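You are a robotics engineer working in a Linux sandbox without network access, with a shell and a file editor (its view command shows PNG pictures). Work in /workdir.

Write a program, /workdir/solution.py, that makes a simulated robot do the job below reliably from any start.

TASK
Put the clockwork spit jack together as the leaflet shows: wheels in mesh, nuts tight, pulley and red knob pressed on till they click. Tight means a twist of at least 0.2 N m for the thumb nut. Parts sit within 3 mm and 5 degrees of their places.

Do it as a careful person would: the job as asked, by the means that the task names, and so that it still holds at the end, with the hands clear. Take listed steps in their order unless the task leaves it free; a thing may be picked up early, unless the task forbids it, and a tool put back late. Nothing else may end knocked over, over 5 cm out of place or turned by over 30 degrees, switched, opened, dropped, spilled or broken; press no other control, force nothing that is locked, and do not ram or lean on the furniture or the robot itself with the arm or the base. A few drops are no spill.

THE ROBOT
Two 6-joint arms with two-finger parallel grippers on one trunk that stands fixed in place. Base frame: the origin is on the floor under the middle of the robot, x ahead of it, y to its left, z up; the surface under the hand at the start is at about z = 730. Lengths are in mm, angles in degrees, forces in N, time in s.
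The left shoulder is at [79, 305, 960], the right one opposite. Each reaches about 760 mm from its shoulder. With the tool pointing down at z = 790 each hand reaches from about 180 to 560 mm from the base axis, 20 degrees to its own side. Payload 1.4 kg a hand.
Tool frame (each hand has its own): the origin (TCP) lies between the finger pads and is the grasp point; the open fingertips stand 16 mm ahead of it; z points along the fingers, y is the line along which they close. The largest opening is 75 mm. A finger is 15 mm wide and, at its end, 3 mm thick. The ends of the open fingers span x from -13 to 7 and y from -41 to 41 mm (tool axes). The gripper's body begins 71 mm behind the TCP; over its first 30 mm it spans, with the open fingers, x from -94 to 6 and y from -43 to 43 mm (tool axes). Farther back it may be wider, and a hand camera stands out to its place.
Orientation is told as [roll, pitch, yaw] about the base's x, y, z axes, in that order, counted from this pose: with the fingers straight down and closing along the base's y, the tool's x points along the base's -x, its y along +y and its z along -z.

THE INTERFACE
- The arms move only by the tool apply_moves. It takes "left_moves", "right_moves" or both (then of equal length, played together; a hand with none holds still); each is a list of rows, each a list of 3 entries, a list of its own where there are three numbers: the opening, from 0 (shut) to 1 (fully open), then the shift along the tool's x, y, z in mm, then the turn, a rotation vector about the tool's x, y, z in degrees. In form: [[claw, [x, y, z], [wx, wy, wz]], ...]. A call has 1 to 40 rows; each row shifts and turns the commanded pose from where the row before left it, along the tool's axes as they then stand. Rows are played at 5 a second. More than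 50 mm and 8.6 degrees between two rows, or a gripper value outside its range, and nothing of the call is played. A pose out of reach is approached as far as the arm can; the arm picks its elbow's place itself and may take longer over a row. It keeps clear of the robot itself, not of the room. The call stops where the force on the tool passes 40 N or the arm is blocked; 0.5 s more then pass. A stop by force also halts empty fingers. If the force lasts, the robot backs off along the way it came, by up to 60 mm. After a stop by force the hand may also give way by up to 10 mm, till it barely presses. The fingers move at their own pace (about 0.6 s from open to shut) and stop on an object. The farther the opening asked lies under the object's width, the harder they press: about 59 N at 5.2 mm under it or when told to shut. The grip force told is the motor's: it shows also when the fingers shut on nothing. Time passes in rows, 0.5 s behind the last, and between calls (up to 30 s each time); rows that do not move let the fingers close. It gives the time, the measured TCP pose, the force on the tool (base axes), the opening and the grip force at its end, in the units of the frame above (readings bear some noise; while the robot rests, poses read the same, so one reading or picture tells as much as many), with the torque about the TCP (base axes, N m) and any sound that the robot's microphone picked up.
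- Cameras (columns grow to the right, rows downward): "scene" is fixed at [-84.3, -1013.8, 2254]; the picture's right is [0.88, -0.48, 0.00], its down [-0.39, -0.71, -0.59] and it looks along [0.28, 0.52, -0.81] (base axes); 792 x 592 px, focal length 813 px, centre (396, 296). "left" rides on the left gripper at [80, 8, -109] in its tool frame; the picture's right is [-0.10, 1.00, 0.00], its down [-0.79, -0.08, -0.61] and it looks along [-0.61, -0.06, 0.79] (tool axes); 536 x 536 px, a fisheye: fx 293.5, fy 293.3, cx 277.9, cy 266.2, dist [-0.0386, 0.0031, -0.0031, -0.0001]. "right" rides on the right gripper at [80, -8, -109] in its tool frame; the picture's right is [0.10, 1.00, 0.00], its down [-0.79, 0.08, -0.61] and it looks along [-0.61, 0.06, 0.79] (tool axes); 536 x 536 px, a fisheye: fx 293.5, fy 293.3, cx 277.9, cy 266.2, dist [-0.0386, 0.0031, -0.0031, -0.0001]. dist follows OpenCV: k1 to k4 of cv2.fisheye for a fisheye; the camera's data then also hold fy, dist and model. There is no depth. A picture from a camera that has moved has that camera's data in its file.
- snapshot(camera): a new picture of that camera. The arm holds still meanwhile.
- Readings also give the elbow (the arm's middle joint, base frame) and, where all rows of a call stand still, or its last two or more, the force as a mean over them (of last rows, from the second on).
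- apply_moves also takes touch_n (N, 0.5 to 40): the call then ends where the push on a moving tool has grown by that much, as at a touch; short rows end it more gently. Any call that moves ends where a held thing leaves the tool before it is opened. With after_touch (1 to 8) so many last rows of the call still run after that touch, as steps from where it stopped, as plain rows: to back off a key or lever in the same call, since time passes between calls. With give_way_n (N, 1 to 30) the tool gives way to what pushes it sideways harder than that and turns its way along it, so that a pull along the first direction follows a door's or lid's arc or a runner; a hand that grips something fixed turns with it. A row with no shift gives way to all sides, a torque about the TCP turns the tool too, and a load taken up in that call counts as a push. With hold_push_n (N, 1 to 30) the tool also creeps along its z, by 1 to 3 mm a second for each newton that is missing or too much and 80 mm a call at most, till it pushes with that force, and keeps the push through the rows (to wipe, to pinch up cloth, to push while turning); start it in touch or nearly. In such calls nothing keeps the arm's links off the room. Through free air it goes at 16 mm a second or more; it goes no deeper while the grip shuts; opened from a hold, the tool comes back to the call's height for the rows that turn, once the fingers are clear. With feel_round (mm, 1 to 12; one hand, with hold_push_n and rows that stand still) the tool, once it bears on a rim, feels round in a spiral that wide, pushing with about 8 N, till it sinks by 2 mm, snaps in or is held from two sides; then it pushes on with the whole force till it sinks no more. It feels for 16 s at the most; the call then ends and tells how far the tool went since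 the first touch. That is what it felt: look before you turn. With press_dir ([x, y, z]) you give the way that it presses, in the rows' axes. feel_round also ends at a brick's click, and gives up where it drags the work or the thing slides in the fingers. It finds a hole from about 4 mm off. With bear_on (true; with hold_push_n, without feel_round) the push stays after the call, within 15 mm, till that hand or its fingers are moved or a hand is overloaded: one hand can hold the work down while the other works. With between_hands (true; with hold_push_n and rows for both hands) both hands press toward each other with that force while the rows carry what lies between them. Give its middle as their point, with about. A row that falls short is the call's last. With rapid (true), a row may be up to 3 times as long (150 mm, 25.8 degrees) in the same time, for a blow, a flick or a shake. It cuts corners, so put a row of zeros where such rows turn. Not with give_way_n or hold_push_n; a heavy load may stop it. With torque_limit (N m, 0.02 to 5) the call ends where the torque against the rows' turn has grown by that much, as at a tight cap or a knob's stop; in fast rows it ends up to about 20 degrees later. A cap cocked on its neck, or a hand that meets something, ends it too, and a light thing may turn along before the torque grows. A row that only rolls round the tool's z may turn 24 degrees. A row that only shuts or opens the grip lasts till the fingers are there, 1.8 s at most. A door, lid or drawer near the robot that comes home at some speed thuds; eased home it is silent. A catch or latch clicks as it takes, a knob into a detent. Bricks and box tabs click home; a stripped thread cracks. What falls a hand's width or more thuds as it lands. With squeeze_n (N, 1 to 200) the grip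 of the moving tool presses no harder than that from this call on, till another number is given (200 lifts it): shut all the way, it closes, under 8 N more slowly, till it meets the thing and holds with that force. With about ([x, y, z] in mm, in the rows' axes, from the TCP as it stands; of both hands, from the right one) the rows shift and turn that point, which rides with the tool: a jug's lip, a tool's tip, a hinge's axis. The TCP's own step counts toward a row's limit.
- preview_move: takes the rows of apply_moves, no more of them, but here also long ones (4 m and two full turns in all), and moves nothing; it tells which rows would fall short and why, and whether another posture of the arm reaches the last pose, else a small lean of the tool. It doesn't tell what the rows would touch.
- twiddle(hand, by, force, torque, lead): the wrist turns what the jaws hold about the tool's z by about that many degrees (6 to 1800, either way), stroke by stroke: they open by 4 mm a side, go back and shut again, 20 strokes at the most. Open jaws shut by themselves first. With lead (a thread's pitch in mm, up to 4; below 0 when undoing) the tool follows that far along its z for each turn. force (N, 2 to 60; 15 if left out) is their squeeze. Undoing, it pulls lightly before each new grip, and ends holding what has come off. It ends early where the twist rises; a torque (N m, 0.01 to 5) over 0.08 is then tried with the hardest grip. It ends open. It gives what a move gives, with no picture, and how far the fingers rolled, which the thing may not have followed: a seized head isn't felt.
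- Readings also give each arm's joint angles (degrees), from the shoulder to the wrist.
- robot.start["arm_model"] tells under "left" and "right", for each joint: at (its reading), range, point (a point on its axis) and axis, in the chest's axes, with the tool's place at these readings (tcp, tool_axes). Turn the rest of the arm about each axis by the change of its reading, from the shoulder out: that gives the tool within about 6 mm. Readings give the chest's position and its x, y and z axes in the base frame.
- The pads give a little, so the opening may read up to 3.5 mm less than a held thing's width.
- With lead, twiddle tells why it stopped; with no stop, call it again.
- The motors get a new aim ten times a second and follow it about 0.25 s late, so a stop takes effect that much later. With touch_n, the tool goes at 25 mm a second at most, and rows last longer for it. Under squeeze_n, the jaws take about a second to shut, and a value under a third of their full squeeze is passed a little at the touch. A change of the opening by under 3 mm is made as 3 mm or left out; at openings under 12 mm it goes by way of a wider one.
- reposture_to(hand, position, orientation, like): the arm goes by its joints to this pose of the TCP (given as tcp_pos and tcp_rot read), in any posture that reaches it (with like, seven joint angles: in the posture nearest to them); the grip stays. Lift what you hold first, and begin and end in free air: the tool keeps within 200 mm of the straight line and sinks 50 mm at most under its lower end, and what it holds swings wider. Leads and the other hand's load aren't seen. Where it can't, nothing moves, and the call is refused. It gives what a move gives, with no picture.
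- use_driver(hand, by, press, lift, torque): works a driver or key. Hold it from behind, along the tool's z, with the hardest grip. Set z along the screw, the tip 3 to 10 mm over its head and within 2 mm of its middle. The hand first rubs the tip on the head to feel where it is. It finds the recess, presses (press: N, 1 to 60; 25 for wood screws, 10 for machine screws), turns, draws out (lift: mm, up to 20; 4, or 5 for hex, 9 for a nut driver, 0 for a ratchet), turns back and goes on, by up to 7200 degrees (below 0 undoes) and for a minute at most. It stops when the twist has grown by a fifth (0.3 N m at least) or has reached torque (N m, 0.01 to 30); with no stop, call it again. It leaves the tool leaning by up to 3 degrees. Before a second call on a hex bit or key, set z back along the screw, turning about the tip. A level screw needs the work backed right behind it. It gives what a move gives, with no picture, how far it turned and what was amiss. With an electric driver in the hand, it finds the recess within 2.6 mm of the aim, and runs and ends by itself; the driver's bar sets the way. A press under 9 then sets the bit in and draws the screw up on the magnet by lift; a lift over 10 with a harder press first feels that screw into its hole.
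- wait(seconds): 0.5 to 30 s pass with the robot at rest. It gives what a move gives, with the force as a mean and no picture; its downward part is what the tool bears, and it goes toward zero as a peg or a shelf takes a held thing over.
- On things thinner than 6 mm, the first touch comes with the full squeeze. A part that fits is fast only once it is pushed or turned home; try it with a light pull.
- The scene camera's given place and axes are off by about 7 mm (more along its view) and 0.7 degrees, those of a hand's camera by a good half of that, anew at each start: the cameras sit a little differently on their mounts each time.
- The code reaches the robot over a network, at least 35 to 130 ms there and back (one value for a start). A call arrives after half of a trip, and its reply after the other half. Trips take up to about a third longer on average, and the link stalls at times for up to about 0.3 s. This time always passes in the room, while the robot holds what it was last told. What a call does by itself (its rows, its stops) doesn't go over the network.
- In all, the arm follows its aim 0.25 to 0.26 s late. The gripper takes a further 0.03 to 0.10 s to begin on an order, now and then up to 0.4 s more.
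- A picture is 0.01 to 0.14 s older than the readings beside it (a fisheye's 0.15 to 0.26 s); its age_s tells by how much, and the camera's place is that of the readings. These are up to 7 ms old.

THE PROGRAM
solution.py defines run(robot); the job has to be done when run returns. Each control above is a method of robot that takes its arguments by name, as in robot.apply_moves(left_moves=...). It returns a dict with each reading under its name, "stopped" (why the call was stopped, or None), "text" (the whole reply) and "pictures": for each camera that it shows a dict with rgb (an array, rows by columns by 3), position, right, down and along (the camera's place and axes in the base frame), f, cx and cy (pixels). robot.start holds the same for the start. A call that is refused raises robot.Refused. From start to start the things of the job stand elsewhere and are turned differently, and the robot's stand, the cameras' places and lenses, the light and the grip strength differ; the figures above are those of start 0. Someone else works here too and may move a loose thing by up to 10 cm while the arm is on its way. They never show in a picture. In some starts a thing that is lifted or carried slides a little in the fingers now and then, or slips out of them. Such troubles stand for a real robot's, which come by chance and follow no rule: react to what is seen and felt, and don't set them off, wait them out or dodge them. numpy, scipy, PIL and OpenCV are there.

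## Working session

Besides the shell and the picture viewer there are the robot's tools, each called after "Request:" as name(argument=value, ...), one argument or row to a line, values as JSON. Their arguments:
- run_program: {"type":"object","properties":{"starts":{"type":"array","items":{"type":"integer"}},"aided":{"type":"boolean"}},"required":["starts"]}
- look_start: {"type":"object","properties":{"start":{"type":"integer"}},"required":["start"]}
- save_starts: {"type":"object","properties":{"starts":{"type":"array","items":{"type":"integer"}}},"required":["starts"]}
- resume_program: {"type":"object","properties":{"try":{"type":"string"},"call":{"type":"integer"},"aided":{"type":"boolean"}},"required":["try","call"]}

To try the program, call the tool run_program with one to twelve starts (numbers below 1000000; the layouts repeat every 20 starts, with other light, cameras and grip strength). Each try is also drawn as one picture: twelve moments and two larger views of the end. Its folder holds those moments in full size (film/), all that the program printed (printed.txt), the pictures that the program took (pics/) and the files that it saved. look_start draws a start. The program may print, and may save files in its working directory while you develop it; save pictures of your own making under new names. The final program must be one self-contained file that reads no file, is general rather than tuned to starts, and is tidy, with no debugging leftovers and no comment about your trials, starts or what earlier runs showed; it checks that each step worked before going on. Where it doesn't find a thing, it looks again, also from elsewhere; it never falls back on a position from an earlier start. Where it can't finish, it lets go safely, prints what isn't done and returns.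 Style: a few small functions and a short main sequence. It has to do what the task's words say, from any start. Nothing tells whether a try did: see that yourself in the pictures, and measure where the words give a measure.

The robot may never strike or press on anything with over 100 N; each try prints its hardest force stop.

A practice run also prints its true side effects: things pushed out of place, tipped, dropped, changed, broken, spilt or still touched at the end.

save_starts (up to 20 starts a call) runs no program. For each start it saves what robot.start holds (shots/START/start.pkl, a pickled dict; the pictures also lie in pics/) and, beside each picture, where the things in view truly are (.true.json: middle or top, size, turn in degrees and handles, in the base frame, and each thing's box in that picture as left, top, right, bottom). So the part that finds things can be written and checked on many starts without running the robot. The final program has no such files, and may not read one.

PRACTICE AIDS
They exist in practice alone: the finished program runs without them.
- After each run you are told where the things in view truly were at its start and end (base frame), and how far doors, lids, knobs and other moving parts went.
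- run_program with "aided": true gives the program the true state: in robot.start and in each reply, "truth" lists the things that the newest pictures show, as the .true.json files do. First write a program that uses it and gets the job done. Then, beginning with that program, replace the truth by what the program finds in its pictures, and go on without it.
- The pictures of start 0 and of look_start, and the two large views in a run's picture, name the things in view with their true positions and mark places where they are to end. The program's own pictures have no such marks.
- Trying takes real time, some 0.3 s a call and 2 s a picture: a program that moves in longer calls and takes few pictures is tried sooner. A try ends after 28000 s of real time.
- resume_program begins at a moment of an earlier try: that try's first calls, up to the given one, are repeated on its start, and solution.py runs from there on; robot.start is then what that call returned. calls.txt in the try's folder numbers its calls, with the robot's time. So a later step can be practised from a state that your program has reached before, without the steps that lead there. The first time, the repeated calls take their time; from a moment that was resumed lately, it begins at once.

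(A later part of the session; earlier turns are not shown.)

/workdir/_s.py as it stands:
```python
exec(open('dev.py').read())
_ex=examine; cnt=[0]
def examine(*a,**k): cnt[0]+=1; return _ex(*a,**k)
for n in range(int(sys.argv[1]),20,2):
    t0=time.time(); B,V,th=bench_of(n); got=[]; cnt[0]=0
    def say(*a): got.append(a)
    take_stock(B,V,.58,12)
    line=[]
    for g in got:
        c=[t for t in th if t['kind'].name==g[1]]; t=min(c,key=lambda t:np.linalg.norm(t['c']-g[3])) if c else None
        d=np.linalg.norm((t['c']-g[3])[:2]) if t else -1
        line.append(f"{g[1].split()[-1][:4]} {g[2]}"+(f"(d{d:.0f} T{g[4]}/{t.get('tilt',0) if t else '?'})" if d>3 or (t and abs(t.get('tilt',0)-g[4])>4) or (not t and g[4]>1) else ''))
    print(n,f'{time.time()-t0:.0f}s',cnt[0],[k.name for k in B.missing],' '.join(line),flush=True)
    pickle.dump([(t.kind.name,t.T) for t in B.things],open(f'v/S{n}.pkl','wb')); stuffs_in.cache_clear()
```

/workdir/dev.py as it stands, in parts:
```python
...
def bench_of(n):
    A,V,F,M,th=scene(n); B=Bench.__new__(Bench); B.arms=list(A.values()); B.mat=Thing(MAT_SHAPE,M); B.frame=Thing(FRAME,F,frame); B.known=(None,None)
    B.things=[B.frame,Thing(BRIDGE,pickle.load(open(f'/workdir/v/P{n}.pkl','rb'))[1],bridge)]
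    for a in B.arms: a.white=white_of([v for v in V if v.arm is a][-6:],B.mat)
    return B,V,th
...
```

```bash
        cost[ok] = np.where(room >= least, (12 / ease) ** 2 + 2 / np.maximum(room, 1) + np.maximum(1 - room, 0) + aslant + 8 * tool[:, 2, 1] ** 2, np.inf)
    return cost


def taking(bench, relief, kind, poses):
    """For each arm and grasp: what it costs to take a part at the best of some poses that are all the same, and that pose."""
    cost = np.concatenate([hardship(arm, relief, kind.grasps, poses, PICK_GAP, 25) for arm in bench.arms])
    return cost.min(1) + np.tile([grasp.flaw for grasp in kind.grasps], 2), poses[cost.argmin(1)]


def leaving(bench, relief, kind, stop):
    """For each arm and grasp, what it costs to put a part at a stop."""
    return np.concatenate([hardship(arm, relief, kind.grasps, stop.poses, DROP_GAP, stop.rise, stop.final) + stop.extra for arm in bench.arms]).min(1)


def resting(shape, spot, R):
    """The pose in which a thing with these axes touches down with its middle over the spot."""
    middle = R @ shape.middle
    return pose([spot[0] - middle[0], spot[1] - middle[1], spot[2] - (shape.corners @ R[2]).min()], R)


def rests(thing, spots, lying):
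    """Stops on the spots: upright or nearly; if lying, also as the part lies now, and a disc on its edge."""
    kind, yaws = thing.kind, [turn(UP, yaw) for yaw in range(0, 360, 30)]
    axes = yaws[:max(1, 12 // len(kind.spins))]
    if lying:
        axes = axes + [yaw @ thing.T[:3, :3] for yaw in yaws if not upright(thing.T, 40)]
        axes = axes + [yaw @ ON_EDGE for yaw in yaws if kind.lean and thing.T[2, 2] < -0.5]
    for spot, R in product(spots, axes):
        tilts = [tilt for tilt in (0, -15, 15, -30, 30) if abs(tilt) <= kind.lean]
        spins = [spin for spin in kind.spins[:, :3, :3] if R[2, 2] > 0.7 or abs((R @ spin)[2, 1]) < 0.3 or len(kind.spins) < 5]
        poses = [resting(kind.shape, spot, R @ spin @ turn([0, 1, 0], tilt)) for tilt in tilts for spin in spins]
        yield Stop(np.array(poses), np.repeat(np.abs(tilts) / 10, len(spins)), 25, False)


def free_spots(bench, without, wishes=((330, 280), (330, -280)), half=55):
    """Level places on the table or the mat with room round them, each as near as can be to one of the wishes."""
    top = bench.relief(without).tops[0].reshape(Relief.SIZE)[::3, ::3]
    cells = np.stack(np.indices(top.shape), -1) * 3.0 + Relief.LOW
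    on_table = (np.abs(carry(inverse(bench.mat.T), np.dstack([cells, top]))[..., :2]) < TABLE_HALF - half - 20).all(-1)
    window = cv2.getStructuringElement(cv2.MORPH_ELLIPSE, (2 * (half // 3) + 1,) * 2)
    free = on_table & (cv2.dilate(top, window) - cv2.erode(top, window) < 1) & (top < MAT_TOP + 1) & (np.abs(cells[..., 1]) > 230)
    places = np.dstack([cells, top])[free]
    return [places[np.linalg.norm((places[:, :2] - wish) * [1, 0.6], axis=1).argmin()] for wish in wishes if len(places)]


def plan(bench, thing, goal):
    """The arm and grasp that begin the easiest way to bring a part to the goal, and the stops on such ways."""
    kind, stops = thing.kind, [goal]
    first, starts = taking(bench, bench.relief(), kind, thing.T @ kind.twins)
    relief = bench.relief(without=thing)
    onward = leaving(bench, relief, kind, goal)
    if (first + onward).min() > 2.2 * REGRASP and kind is not frame:
        stages = list(rests(thing, free_spots(bench, thing), True))
        puts, takes = [leaving(bench, relief, kind, stop) for stop in stages], [taking(bench, relief, kind, stop.poses[stop.extra == 0])[0] for stop in stages]
        for _ in range(3):
            further = [REGRASP + (take + onward).min() for take in takes]
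            onward = np.min([onward] + [put + cost for put, cost in zip(puts, further)], 0)
        stops += [stop._replace(extra=stop.extra + cost) for stop, cost in zip(stages, further)]
    best = np.argmin(first + onward)
    say('plan', kind.name, round(angle_between(thing.T[:3, 2], UP)), 'cost', first[best].round(1), onward[best].round(1), len(stops))
    if not np.isfinite(first[best] + onward[best]):
        raise Stuck(f"no grasp brings the {kind.name} to its place")
    thing.T = starts[best]
    return bench.arms[best // len(kind.grasps)], kind.grasps[best % len(kind.grasps)], stops


def next_stop(bench, arm, stops):
    """The best of the stops for a part as it lies in the hand, and its pose there."""
    grasp, relief = Grasp(inverse(arm.held), round(arm.width + 1), 0), bench.relief()
    costs = [hardship(arm, relief, [grasp], stop.poses, DROP_GAP, stop.rise, stop.final, -1.5)[0] + stop.extra for stop in stops]
    stop, cost = min(zip(stops, costs), key=lambda pair: pair[1].min())
    say('next', stop.final, cost.min().round(1), round(angle_between(stop.poses[cost.argmin()][:3, 2], UP)))
    if not np.isfinite(cost.min()):
        raise Stuck(f"the {arm.thing.kind.name} can't be put down as it is held")
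    return stop, stop.poses[cost.argmin()]
E
cat > src/70_handle.py <<'E'
# ---------------------------------------------------------------- picking up and putting down

IN_HAND = np.array([2.0, 0.5, 1.0, 0.7, 1.5, 1.0])    # doubts on a held part's pose, in the tool's axes
SLID = np.array([3.0, 0.5, 3.0, 0.7, 6.0, 1.0])


def between_pads(held, grasp):
    """A part's pose in the tool's axes once the pads have squared it."""
    held = pose(R=swing(held[:3, :3] @ grasp.T[:3, 1], np.array([0, 1.0, 0]))) @ held
    return pose([0, -carry(held, grasp.T[:3, 3])[1], 0]) @ held


def in_hand(arm, view):
    """Measures how a part lies in the fingers, where it may have slid."""
    kind, tool, expected = arm.thing.kind, arm.tool(), arm.part
    clue, slides = Evidence(view, carry(expected, kind.shape.middle), (), cell_for(kind)), np.array(list(product(range(-6, 7, 2), range(-8, 13, 2), range(-30, 31, 6))))
    poses = np.array([tool @ pose([x, 0, z], turn([0, 1, 0], tilt)) @ arm.held for x, z, tilt in slides])
    slid = poses[np.argmax(clue.support(kind, poses)[:, SHIFT, SHIFT] * (1 - np.linalg.norm(slides / [60, 100, 300], axis=1)))]
    tried = []
    for guess, spread, usual in (expected, IN_HAND, 1.2), (slid, SLID, 1):
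        T, share, _ = fit(kind.shape, guess, [view], trust_about(guess, tool, spread))
        tried.append((usual * share * clue.support(kind, T[None])[0, SHIFT, SHIFT], T))
    say('in hand', *[(round(m), gap(inverse(tool) @ T, arm.held)) for m, T in tried])
    merit, T = max(tried, key=lambda pair: pair[0])
    snap(view, carry(T, kind.shape.middle), kind.shape.radius + 20, [(kind.shape, T)], f'hand {merit:.0f}')
    arm.held = inverse(tool) @ T


def approach(bench, arm, thing, grasp):
    """Brings the open hand over a part and makes sure of its pose."""
    tool = thing.T @ grasp.T
    rise = max(25, carry(thing.T, thing.shape.corners)[:, 2].max() + 8 - carry(tool, fingers(0).corners)[:, 2].min())
    bench.go(arm, eased(arm, raised(tool, rise)), grasp.width + PICK_GAP)
    view = arm.look()
    merit, T = confirm(bench, thing, [view])
    say('approach', thing.kind.name, arm.side, round(merit), T is not None and gap(T, thing.T), grasp.width, grasp.T[:3, 3], grasp.T[:3, 2])
    snap(view, thing.middle, thing.shape.radius + 25, [(thing.shape, thing.T if T is None else T)], f'pick {merit:.0f}')
    if merit < LIKELY or thing.kind.apart(T, thing.T)[0] > 6:
        thing.sure = False
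        raise Stuck(f"the {thing.kind.name} isn't where it was")
    thing.T = T


def pick(bench, arm, thing, grasp):
    """Takes a part up till it hangs clear."""
    approach(bench, arm, thing, grasp)
    tool, thing.sure = thing.T @ grasp.T, False
    arm.move(raised(tool, 14), 8)
    arm.settle(raised(tool, 12), 1.5)
    arm.move(tool, 4)
    miss = arm.settle(tool, 1.5, tries=3)
    say('at', miss, arm.bias)
    arm.grip(0, squeeze_n=60)
    if abs(arm.width + 1.5 - grasp.width) > 3.5:
        raise Stuck(f"the fingers missed the {thing.kind.name}")
    bench.things.remove(thing)
    arm.thing, arm.held = thing, between_pads(inverse(arm.tool()) @ thing.T, grasp)
    arm.move(eased(arm, raised(tool, bench.relief().rise(*thing.body))), 6)
    in_hand(arm, arm.look())


def steer(arm, goal, offset, step=3.0):
    """Moves a held part toward an offset from a pose; gives the offset that it gets to."""
    arm.move(pose(offset) @ goal @ inverse(arm.held), step)
    return (arm.part - goal)[:3, 3]


def withdraw(arm, rise):
    """Opens the fingers a little and lifts the hand straight up."""
    arm.grip(arm.width + 2 + DROP_GAP)
    arm.move(eased(arm, raised(arm.tool(), rise)), 6)


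def let_go(bench, arm, T):
    """Eases off and leaves a part, which is taken to be at this pose."""
    thing, arm.thing, arm.push = arm.thing, None, 0.0
    arm.follow([arm.joints])
    thing.T = T
    bench.things.append(thing)
    withdraw(arm, max(25, carry(T, thing.shape.corners)[:, 2].max() + 6 - carry(arm.tool(), fingers(0).corners)[:, 2].min()))


def put_down(bench, arm, end):
    """Sets a held part down on the table or the mat."""
    bench.go(arm, raised(end, 20) @ inverse(arm.held))
    in_hand(arm, arm.look())
    end = arm.thing.kind.nearest(end, arm.part)
    for at in (steer(arm, end, 8 * UP, 5), ):
        at = steer(arm, end, -3 * UP, 2)
    if at[2] < -1.5 or arm.force[2] < 1:
        at = steer(arm, end, [*at[:2], at[2] - 4], 2)
    say('down', gap(arm.part, end), arm.force)
    arm.thing.sure = upright(end, 2)
    let_go(bench, arm, pose([*at[:2], 0]) @ end)


def fetch(bench, choose, goal):
    """Takes up a part, if need be by way of other places, so that it can be put at the goal; gives the arm that holds it."""
    for _ in range(5):
        thing = choose()
        if not thing.sure:
            inspect(bench, thing)
        arm, grasp, stops = plan(bench, thing, goal)
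        pick(bench, arm, thing, grasp)
        stop, end = next_stop(bench, arm, stops)
        if stop is goal:
            return arm
        put_down(bench, arm, end)
    raise Stuck(f"the {thing.kind.name} doesn't come to lie right")


def recover(bench):
    """Leaves both hands empty and in free air."""
    for arm in bench.arms:
        thing, arm.push = arm.thing, 0.0
        if thing and arm.width > 1.2:
            with suppress(Stuck):
                arm.move(eased(arm, raised(arm.tool(), bench.relief().rise(thing.shape, arm.part))), 6)
                thing.T = arm.part
                put_down(bench, arm, next_stop(bench, arm, list(rests(thing, free_spots(bench, None), True)))[1])
                thing.sure = False
        if arm.thing:
            bench.lost[thing.kind], arm.thing = arm.tool()[:3, 3], None
        if arm.claw == 0 or bench.relief().hand_room(arm.tool()[None], arm.width)[0] < 3:
            withdraw(arm, 40)
E
cat > src/75_seat.py <<'E'
# ---------------------------------------------------------------- putting parts on their pegs

HOME = 2.3     # a part that comes this near to its height is down
TIGHT = 0.42   # the twist on a nut to go for, with the wrist's friction


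def seat_pose(frame_pose, seat, yaw=0.0):
    return frame_pose @ pose([*seat.at, seat.height], turn(UP, yaw))


def seat_stop(bench, seat):
    poses = np.concatenate([seat_pose(bench.frame.T, seat, yaw) @ seat.kind.twins for yaw in seat.yaws])
    return Stop(poses, 0.0, bench.relief().rise(seat.kind.shape, poses[0]), True)


def find_jack(bench, view, blockers=()):
    """The frame's pose as one view shows it."""
    trust = trust_about(bench.frame.T, view.T, [1.5, 1.5, 1.5, 0.3, 0.3, 0.3])
    spread = np.linalg.inv(trust) + np.diag(np.square([5, 5, 0, 0, 0, 3]))
    T, share, _ = fit(bench.jack(), bench.frame.T, [view], np.linalg.inv(spread), (6, 4, 3, 2, 1.5, 1, 1, 0.7, 0.7), blockers)
    say('jack', round(share, 2), gap(T, bench.frame.T))
    snap(view, bench.frame.middle, 130, [(bench.jack(), T), *blockers], f'jack {share:.2f}')
    if share < 0.28:
        bench.frame.sure = False
        raise Stuck("the frame isn't where it was")
    bench.move_jack(T)
    return T


def hover(bench, arm, seat):
    """Hangs a held part over its peg and measures both; gives the pose that it is to end in."""
    stop, goal = next_stop(bench, arm, [seat_stop(bench, seat)])
    place = inverse(bench.frame.T) @ goal
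    bench.go(arm, raised(goal, stop.rise) @ inverse(arm.held))
    view = arm.look()
    in_hand(arm, view)
    return seat.kind.nearest(find_jack(bench, view, [(arm.thing.shape, arm.part)]) @ place, arm.part)


def tap_in(arm, seat, goal):
    """Taps a part on its peg's tip, each time at the likeliest place, till it slips over it; gives its offset from the goal then."""
    tip, errors = raised(goal, seat.lead), np.stack(np.meshgrid(*[np.arange(-6, 6.1, 0.5)] * 3, indexing="ij"), -1)
    along = errors @ unit(tip[:3, 3] - (arm.tool() @ arm.mount())[:3, 3])    # a camera errs most along its line of sight
    odds = (1 + ((errors ** 2).sum(-1) - along ** 2) / 6 + along ** 2 / 24) ** -3.5
    for _ in range(round(20 / seat.catch ** 2) + 8):
        rim = (odds * errors[..., 2]).sum() / odds.sum()
        wish = errors[:, :, 0, :2].reshape(-1, 2)[cv2.GaussianBlur(odds.sum(2), (0, 0), 2).argmax()]
        steer(arm, tip, [*wish, rim + 4])
        arm.settle(pose([*wish, rim + 3]) @ tip @ inverse(arm.held), 1.0, arm.held[:3, 3], 2)
        at = steer(arm, tip, [*wish, rim - 5], 2)
        if at[2] < rim - 1.5:
            at = steer(arm, tip, [*at[:2], rim - 9], 2)
        caught, below = 0.9 * np.exp(-((errors - at)[..., :2] ** 2).sum(-1) ** 2 / seat.catch ** 4) + 0.003, errors[..., 2] - at[2]
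        inside = odds * caught * (1 + (np.minimum(below, 7) - seat.sink) ** 2 / 3) ** -3
        odds = odds * (1 - caught) * (1 + below ** 2 / 3) ** -3
        say('tap', wish, round(rim, 1), at, arm.force, (inside.sum() / odds.sum()).round(2))
        if inside.sum() > 4 * odds.sum():
            return at + seat.lead * UP
        odds += inside
    raise Stuck(f"the {seat.kind.name} doesn't find its peg")


def slide_home(arm, goal, at):
    """Lowers a part along its peg; where it catches, a toothed one is turned to and fro and any other shifted."""
    toothed = arm.thing.kind in (large_wheel, small_wheel, fly)
    for k in range(13):
        twist = (-1) ** k * 8 * ((k + 1) // 2 % 3) if toothed else 0
        aside, turned = turn(UP, 135 * k)[:2, 0] * min(k, 3) * (not toothed), goal @ pose(R=turn(UP, twist))
        for height in np.r_[np.arange(at[2] - (12 if k == 0 else 5), 6, -12), -4 if k == 0 else -2]:
            at = steer(arm, turned, [*0.7 * at[:2] + aside, height])
            say('slide', twist, aside, height, at, arm.force)
            if at[2] > height + 4:
                break
        if at[2] < HOME:
            return
    raise Stuck(f"the {arm.thing.kind.name} doesn't go home")


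def press_home(arm, goal, at):
    """Presses a part on, harder and harder, till it clicks."""
    for arm.push in range(6, 31, 3):
        at = steer(arm, goal, at - UP)
        say('press', arm.push, at, arm.force)
        if "snap" in arm.reply["text"] or "click" in arm.reply["text"]:
            return
    raise Stuck(f"the {arm.thing.kind.name} doesn't click")


def mount(bench, arm, seat):
    """Puts the part in a hand on its seat; a nut only on top of its thread."""
    thing, goal = arm.thing, hover(bench, arm, seat)
    at = tap_in(arm, seat, goal)
    if seat.kind in (pulley, knob):
        press_home(arm, goal, at)
    elif seat.kind is not nut:
        slide_home(arm, goal, at)
    say('end', gap(arm.part, goal))
    yaw = heading((inverse(bench.frame.T) @ arm.part)[:3, 0]) if len(seat.yaws) > 1 else seat.yaws[0]
    let_go(bench, arm, raised(seat_pose(bench.frame.T, seat, yaw), (seat.lead - seat.sink) * (seat.kind is nut)))
    view = arm.look()
    T, share, _ = fit(thing.shape, thing.T, [view], np.array([2, 2, 2, 0.5, 0.5, 4]), blockers=bench.bodies_near(thing.middle, thing))
    say('seated', seat.kind.name, round(share, 2), gap(T, thing.T))
    snap(view, thing.middle, thing.shape.radius + 25, [(thing.shape, T)], f'seated {share:.2f}')
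    thing.seat = seat


def sweep(bench, arm, thing):
    """The longest run of free tool poses that grip a nut and go clockwise round it, 8 degrees apart."""
    grip, turns = pose([0, 0, 9.5], FINGERS_DOWN) @ pose([0, 0, -9.5]), np.arange(0, 720, 8)
    poses = np.array([raised(thing.T, -angle / 360 % 1 * 0) @ pose(R=turn(UP, -angle)) @ grip for angle in turns])
    free = (arm.ease(poses) > 5) & (bench.relief(without=thing).hand_room(poses, 36) > 1.0)
    ends = np.flatnonzero(np.diff(np.r_[0, free, 0])).reshape(-1, 2)
    first, last = ends[np.diff(ends).argmax()] if len(ends) else (0, 0)
    return poses[first:min(last, first + 30)]


def twist_on(arm, thing):
    """The torque about a nut's axis that the hand bears."""
    return arm.torque[2] + np.cross(arm.tool()[:3, 3] - thing.T[:3, 3], arm.force)[2] / 1000


def regrip(arm, poses, squeeze):
    """Turns the open hand back through the poses and shuts it at the first."""
    here = np.argmin([np.linalg.norm(arm.solve(T) - arm.joints) for T in poses])
    arm.follow([arm.solve(T) for T in poses[here::-1]], free=True)
    arm.settle(poses[0], 1.5, tries=2)
    arm.grip(0, squeeze_n=squeeze)
    if abs(arm.width - 24.5) > 3.5:
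        raise Stuck("the fingers missed the nut")


def ease_off(arm):
    arm.follow([arm.joints])
    arm.grip(35)


def tighten(arm, thing, poses):
    """Turns a nut on by small steps, feeling the twist; tells whether it is tight."""
    regrip(arm, poses, 60)
    twists = []
    for angle in range(4, min(8 * len(poses), 81), 4):
        arm.follow([arm.solve(nudged(poses[0], np.r_[0, 0, 0, -angle * UP], thing.T[:3, 3]))])
        twists.append(twist_on(arm, thing))
        if twists[-1] > TIGHT:
            break
    say('tighten', np.round(twists, 2).tolist())
    ease_off(arm)
    return min(twists[-2:]) > 0.75 * TIGHT


def screw_down(bench, thing):
    """Spins a nut down its thread, stroke by stroke, and tightens it."""
    arm = max(bench.arms, key=lambda arm: len(sweep(bench, arm, thing)) - np.linalg.norm(arm.tool()[:3, 3] - thing.middle) / 100)
    if len(poses := sweep(bench, arm, thing)) < 6:
        raise Stuck("there is no room to turn a nut")
    bench.go(arm, raised(poses[len(poses) // 2], 30), 35)
    find_jack(bench, arm.look())
    poses, turned = sweep(bench, arm, thing), 0
    arm.settle(raised(poses[len(poses) // 2], 15), 1.5)
    arm.move(poses[len(poses) // 2], 4)
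    while turned < 12 * 360:
        regrip(arm, poses, 25)
        stopped = arm.follow([arm.solve(raised(T, -1.5 - k / 45)) for k, T in enumerate(poses)], torque_limit=0.15)
        stroke = 8 * np.argmin([np.linalg.norm(arm.solve(T) - arm.joints) for T in poses]) + 8
        say('stroke', turned, stroke, stopped, (arm.tool() - poses[0])[:3, 3], arm.force, twist_on(arm, thing).round(2))
        ease_off(arm)
        turned += stroke
        thing.T = raised(thing.T, -min(stroke / 360, thing.T[2, 3] - seat_pose(bench.frame.T, thing.seat)[2, 3]))
        poses = sweep(bench, arm, thing)
        if (stopped or turned > 7 * 360) and tighten(arm, thing, poses):
            thing.T = seat_pose(bench.frame.T, thing.seat)
            return arm.move(raised(arm.tool(), 30), 6)
    raise Stuck("a nut doesn't come tight")
E
cat > src/80_main.py <<'E'
# ---------------------------------------------------------------- the job

def whole_jack():
    return Shape(FRAME.placed(pose()), *[seat.kind.shape.placed(seat_pose(pose(), seat, seat.yaws[0])) for seat in SEATS])


def footing(T, point):
    """How far a point lies outside the frame's plate, with the frame at T."""
    return np.linalg.norm(np.maximum(np.abs(carry(inverse(T), point)[:2]) - FRAME.corners.max(0)[:2], 0))


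def in_the_way(bench, site):
    """A loose part that would lie too near the jack on this site to be taken up with ease."""
    for thing in bench.loose:
        distance = footing(site, thing.middle) - thing.shape.radius
        if distance < 100:
            plain = taking(bench, bench.relief(), thing.kind, thing.T @ thing.kind.twins)[0].min()
            beside = taking(bench, Relief([bench.mat, Thing(whole_jack(), site), *bench.loose]), thing.kind, thing.T @ thing.kind.twins)[0].min()
            if distance < 12 or beside > plain + REGRASP:
                return thing


def choose_site(bench):
    """The frame's place for the work: on the bare table within easy reach of both hands, with few parts in the way."""
    sites = [pose([x, y, TABLE_TOP], turn(UP, heading(bench.mat.T[:3, 0]) - 90)) for x in range(280, 351, 5) for y in range(-60, 61, 10)]
    sites = [T for T in sites if 70 - TABLE_HALF[0] < carry(inverse(bench.mat.T), T[:3, 3])[0] < -195]
    return min(sites, key=lambda T: np.linalg.norm(T[:2, 3] - [310, 0]) / 60
               + sum(np.clip((60 - footing(T, thing.middle)) / 30, 0, 1) for thing in bench.loose))


def bring_frame(bench):
    """Clears a place in front of the robot and carries the frame there."""
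    site = choose_site(bench)
    while thing := in_the_way(bench, site):
        stops = list(rests(thing, free_spots(bench, thing), False))
        aside = Stop(np.concatenate([stop.poses for stop in stops]), np.concatenate([stop.extra for stop in stops]), 25, False)
        arm = fetch(bench, lambda: thing, aside)
        put_down(bench, arm, next_stop(bench, arm, [aside])[1])
    bench.frame.sure = True
    goal = Stop(np.array([site, site @ pose(R=turn(UP, 180))]), np.array([0, 3.0]), 45, False)
    arm = fetch(bench, lambda: bench.frame, goal)
    put_down(bench, arm, next_stop(bench, arm, [goal])[1])
    find_jack(bench, arm.look())


def part_for(bench, seat):
    """The handiest loose part for a seat."""
    if not any(thing.kind is seat.kind for thing in bench.loose):
        search(bench, seat.kind)
    place = seat_pose(bench.frame.T, seat)[:3, 3]
    return min((thing for thing in bench.loose if thing.kind is seat.kind), key=lambda thing: np.linalg.norm(thing.middle - place))


def fill(bench, seat):
    """Puts a part on a seat and makes it fast."""
    if not any(thing.seat == seat for thing in bench.seated):
        mount(bench, fetch(bench, lambda: part_for(bench, seat), seat_stop(bench, seat)), seat)
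    if seat.kind is nut:
        screw_down(bench, next(thing for thing in bench.seated if thing.seat == seat))


def persist(bench, step, *arguments):
    """Does a step, beginning anew with empty hands where something goes amiss."""
    for tries_left in range(7, -1, -1):
        try:
            return step(bench, *arguments)
        except Stuck as trouble:
            say('TROUBLE', trouble)
            recover(bench)
            if not tries_left:
                raise
E
cat > src/90_run.py <<'E'
def run(robot):
    bench = Bench(robot)
    try:
        get_bearings(bench)
        persist(bench, bring_frame)
        for seat in SEATS:
            persist(bench, fill, seat)
    except (Stuck, robot.Refused) as trouble:
        print(f"Not done, as {trouble}:", ", ".join(seat.kind.name for seat in SEATS if seat not in [thing.seat for thing in bench.seated]))
    for arm in bench.arms:
        bench.park(arm)
E
cat > t/common.py <<'E'
import pickle,time,sys,io,glob,traceback,os,resource
np.set_printoptions(precision=1,suppress=True,linewidth=220,legacy='1.25')
cv2.setNumThreads(1)
G=globals()
class Rec:
    def __init__(s,robot,n=0): s.r=robot; s.start=robot.start; s.Refused=robot.Refused; s.n=n; s.f=open('log.txt','w',buffering=1); s.truth=robot.start.get('truth') or []; G['LOG']=s; s.clock=0
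    def say(s,*a): print(f'[{s.n}]',*a,file=s.f)
    def __getattr__(s,name):
        def call(**k):
            r=getattr(s.r,name)(**k); s.n+=name!='preview_move'
            if r.get('truth'): s.truth=r['truth']
            if name!='snapshot':
                side=k.get('hand') or ('left' if 'left_moves' in k else 'right'); o={a:b for a,b in k.items() if 'moves' not in a}; s.clock=r.get('clock')
                extra=[l for l in r['text'].split('\n') if l and 'joints allow' not in l and not l.startswith(('left_','right_','clock','chest','truth'))]
                s.say(side[0],len(k.get(side+'_moves',[])),o or '',r.get(side+'_tcp_pos'),'F',r.get(side+'_wrist_force'),'M',r.get(side+'_torque'),'w',r.get(side+'_gripper_width'),r.get(side+'_gripper_force'),'!! '*bool(extra)+' | '.join(extra)[:300])
            return r
        return call
def say(*a): LOG.say('##',*a)
class Pk(pickle.Pickler):
    def persistent_id(s,o):
        if isinstance(o,(Rec,)): return 'LOG'
        if isinstance(o,Seat): return ('seat',SEATS.index(o))
        if isinstance(o,(type,Shape,Kind)):
            for k,v in G.items():
                if v is o: return k
class Upk(pickle.Unpickler):
    def persistent_load(s,k): return SEATS[k[1]] if isinstance(k,tuple) else G[k]
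def keep(name,o):
    o.known=(None,None); pics=[(a.picture,a.reply) for a in o.arms]
    for a in o.arms: a.picture=dict(a.picture,rgb=np.zeros((536,536,0),np.uint8)); a.reply={k:v for k,v in a.reply.items() if k!='pictures'}
    Pk(open(f'{name}.pk','wb')).dump((LOG.n,o)); say('=====',name,'clock',LOG.clock,'cpu',round(time.process_time()),'MB',resource.getrusage(0).ru_maxrss//1024,time.strftime('%H:%M'))
def back(robot,path):
    Rec(robot); LOG.n,o=Upk(open(path,'rb')).load(); return o
def snap(v,c,half,things,name):
    c=np.array(c,float); z=unit(c-v.eye); x=unit(np.cross(z,UP)) if abs(z[2])<0.97 else unit(np.cross(v.T[:3,1],z)); y=np.cross(z,x); scale=150/half
    a,b=np.meshgrid((np.arange(300)-150)/scale,(np.arange(300)-150)/scale); im=cv2.remap(v.rgb,v.project(c+a[...,None]*x+b[...,None]*y).astype(np.float32),None,cv2.INTER_CUBIC)
    im=(255*(im/255)**.65).astype(np.uint8); L=np.linalg.norm(c-v.eye)
    for k,(s,T) in enumerate(things):
        for p in v.trace(s,T,[t for j,t in enumerate(things) if j!=k],2.5)[0]-v.eye:
            u=int(round(p@x/(p@z)*L*scale+150)); w=int(round(p@y/(p@z)*L*scale+150))
            if 0<=u<299 and 0<=w<299: im[w:w+1+(half<60),u:u+1+(half<60)]=[(0,255,0),(255,0,255),(0,255,255),(255,0,0)][k%4]
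    cv2.putText(im,f'{LOG.n} {name}',(2,14),0,.5,(255,255,0),1); cv2.imwrite(f'x{LOG.n:04d}_{name.split()[0]}.jpg',im[...,::-1])
    G.setdefault('VIEWS',open('views.pk','wb')); pickle.dump((LOG.n,name,v.arm.side,v.q,v.width,v.T,[T for s,T in things],LOG.truth),VIEWS); VIEWS.flush()
_persist=persist
def persist(bench,step,*a):
    keep('s%d'%SEATS.index(a[0]) if a else step.__name__,bench); return _persist(bench,step,*a)
_run=run
def run(robot):
    try: _run(Rec(robot))
    except Exception: say('CRASH',traceback.format_exc()); raise
    say('===== finished',LOG.clock,round(time.process_time()),time.strftime('%H:%M'))
def resume(robot,path,last=17):
    B=back(robot,path); name=os.path.basename(path)[:-3]; first=int(name[1:]) if name[0]=='s' else 0
    try:
        if name=='bring_frame': persist(B,bring_frame)
        for seat in SEATS[first:last]: persist(B,fill,seat)
        keep('s%d'%last,B)
    except Exception: say('CRASH',traceback.format_exc()); raise
    for a in B.arms: B.park(a)
E
cat > build.py <<'E'
#!/usr/bin/env python3
"""build.py [test.py ...] : concatenates src (and tests) into solution.py; with no test, the debug lines are stripped"""
import glob,sys,re
parts=[open(f).read().strip('\n') for f in sorted(glob.glob('/workdir/src/*.py'))]
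if len(sys.argv)==1: parts=['\n'.join(l for l in p.split('\n') if not re.match(r'\s*(say|snap)\(',l)) for p in parts]
parts+=[open(f).read() for f in sys.argv[1:]]
text='\n\n\n'.join(parts)+'\n'; compile(text,'solution.py','exec')
open('/workdir/solution.py','w').write(text)
E
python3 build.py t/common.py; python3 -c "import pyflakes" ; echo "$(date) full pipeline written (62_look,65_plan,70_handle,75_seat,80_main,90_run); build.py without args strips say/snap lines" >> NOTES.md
```

```text
Traceback (most recent call last):
  File "<string>", line 1, in <module>
    import pyflakes
ModuleNotFoundError: No module named 'pyflakes'
```

```bash
cd /workdir; export OMP_NUM_THREADS=1 OPENBLAS_NUM_THREADS=1
sed -i 's/B.known=(None,None)$/B.known=(None,None); B.lost={}/' dev.py
sed -i 's/for n in range(int(sys.argv\[1\]),20,2):/for n in map(int,sys.argv[1:]):/; s/take_stock(B,V,.58,12)/take_stock(B,V,guesses_from(B,V,.58),LIKELY)/' _s.py
(python3 _s.py 0 1 2 3 5 19 > v/o0.txt 2>&1 &) ; sleep 2; echo started
```

```text
started
```

Request:
run_program(
  starts=[13],
  aided=true,
)

```text
start 13: the program ran to its end; ended at 2269 s after 1123 calls; force stops 0; side effects: none; picture: runs/029_start13/film.png
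truly, at the start (base frame, mm): jack frame middle [506.0, -23.0, 790.0], turned -90.0 degrees; spring barrel middle [489.0, 155.0, 769.0], turned -90.0 degrees; large wheel middle [469.0, 247.0, 777.0], turned -90.0 degrees; small wheel middle [584.0, 221.0, 769.0], turned 133.0 degrees; fan fly middle [416.0, 355.0, 769.0], turned 105.0 degrees; steel pillar middle [401.0, 202.0, 770.0], turned 177.0 degrees; steel pillar middle [460.0, 414.0, 770.0], turned 67.0 degrees; steel pillar middle [474.0, 335.0, 770.0], turned -135.0 degrees; brass bridge middle [534.0, -349.0, 776.0], turned -90.0 degrees; ratchet middle [557.0, 315.0, 746.0], turned -61.0 degrees; steel pawl middle [555.0, 374.0, 746.0], turned 53.0 degrees; winding key middle [426.0, -473.0, 751.0], turned -156.0 degrees; bronze bell middle [466.0, -193.0, 757.0], turned -90.0 degrees; thumb nut middle [359.0, -430.0, 740.0], turned -80.0 degrees; thumb nut middle [358.0, -108.0, 740.0], turned 75.0 degrees; thumb nut middle [383.0, 22.0, 749.0], turned -4.0 degrees
truly, at the end (base frame, mm): jack frame middle [285.0, 42.0, 778.0], turned -90.0 degrees; spring barrel middle [285.0, 95.0, 771.0], turned -170.0 degrees; large wheel middle [294.0, 56.0, 779.0], turned -141.0 degrees; small wheel middle [278.0, 24.0, 770.0], turned 28.0 degrees; steel pillar middle [325.0, 131.0, 771.0], turned 141.0 degrees; steel pillar middle [245.0, 131.0, 771.0], turned 127.0 degrees; brass bridge middle [286.0, 41.0, 821.0], turned -90.0 degrees; ratchet middle [285.0, 95.0, 808.0], turned -90.0 degrees; steel pawl middle [275.0, 115.0, 808.0], turned -113.0 degrees; winding key middle [367.0, 146.0, 748.0], turned 54.0 degrees; bronze bell middle [285.0, -2.0, 823.0], turned -47.0 degrees; thumb nut middle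 [285.0, -48.0, 812.0], turned 49.0 degrees; thumb nut middle [245.0, 130.0, 816.0], turned 45.0 degrees; thumb nut middle [325.0, 130.0, 816.0], turned 64.0 degrees; boxwood pulley middle [294.0, 56.0, 812.0], turned 131.0 degrees; bell knob middle [286.0, -2.0, 846.0], turned -148.0 degrees
```

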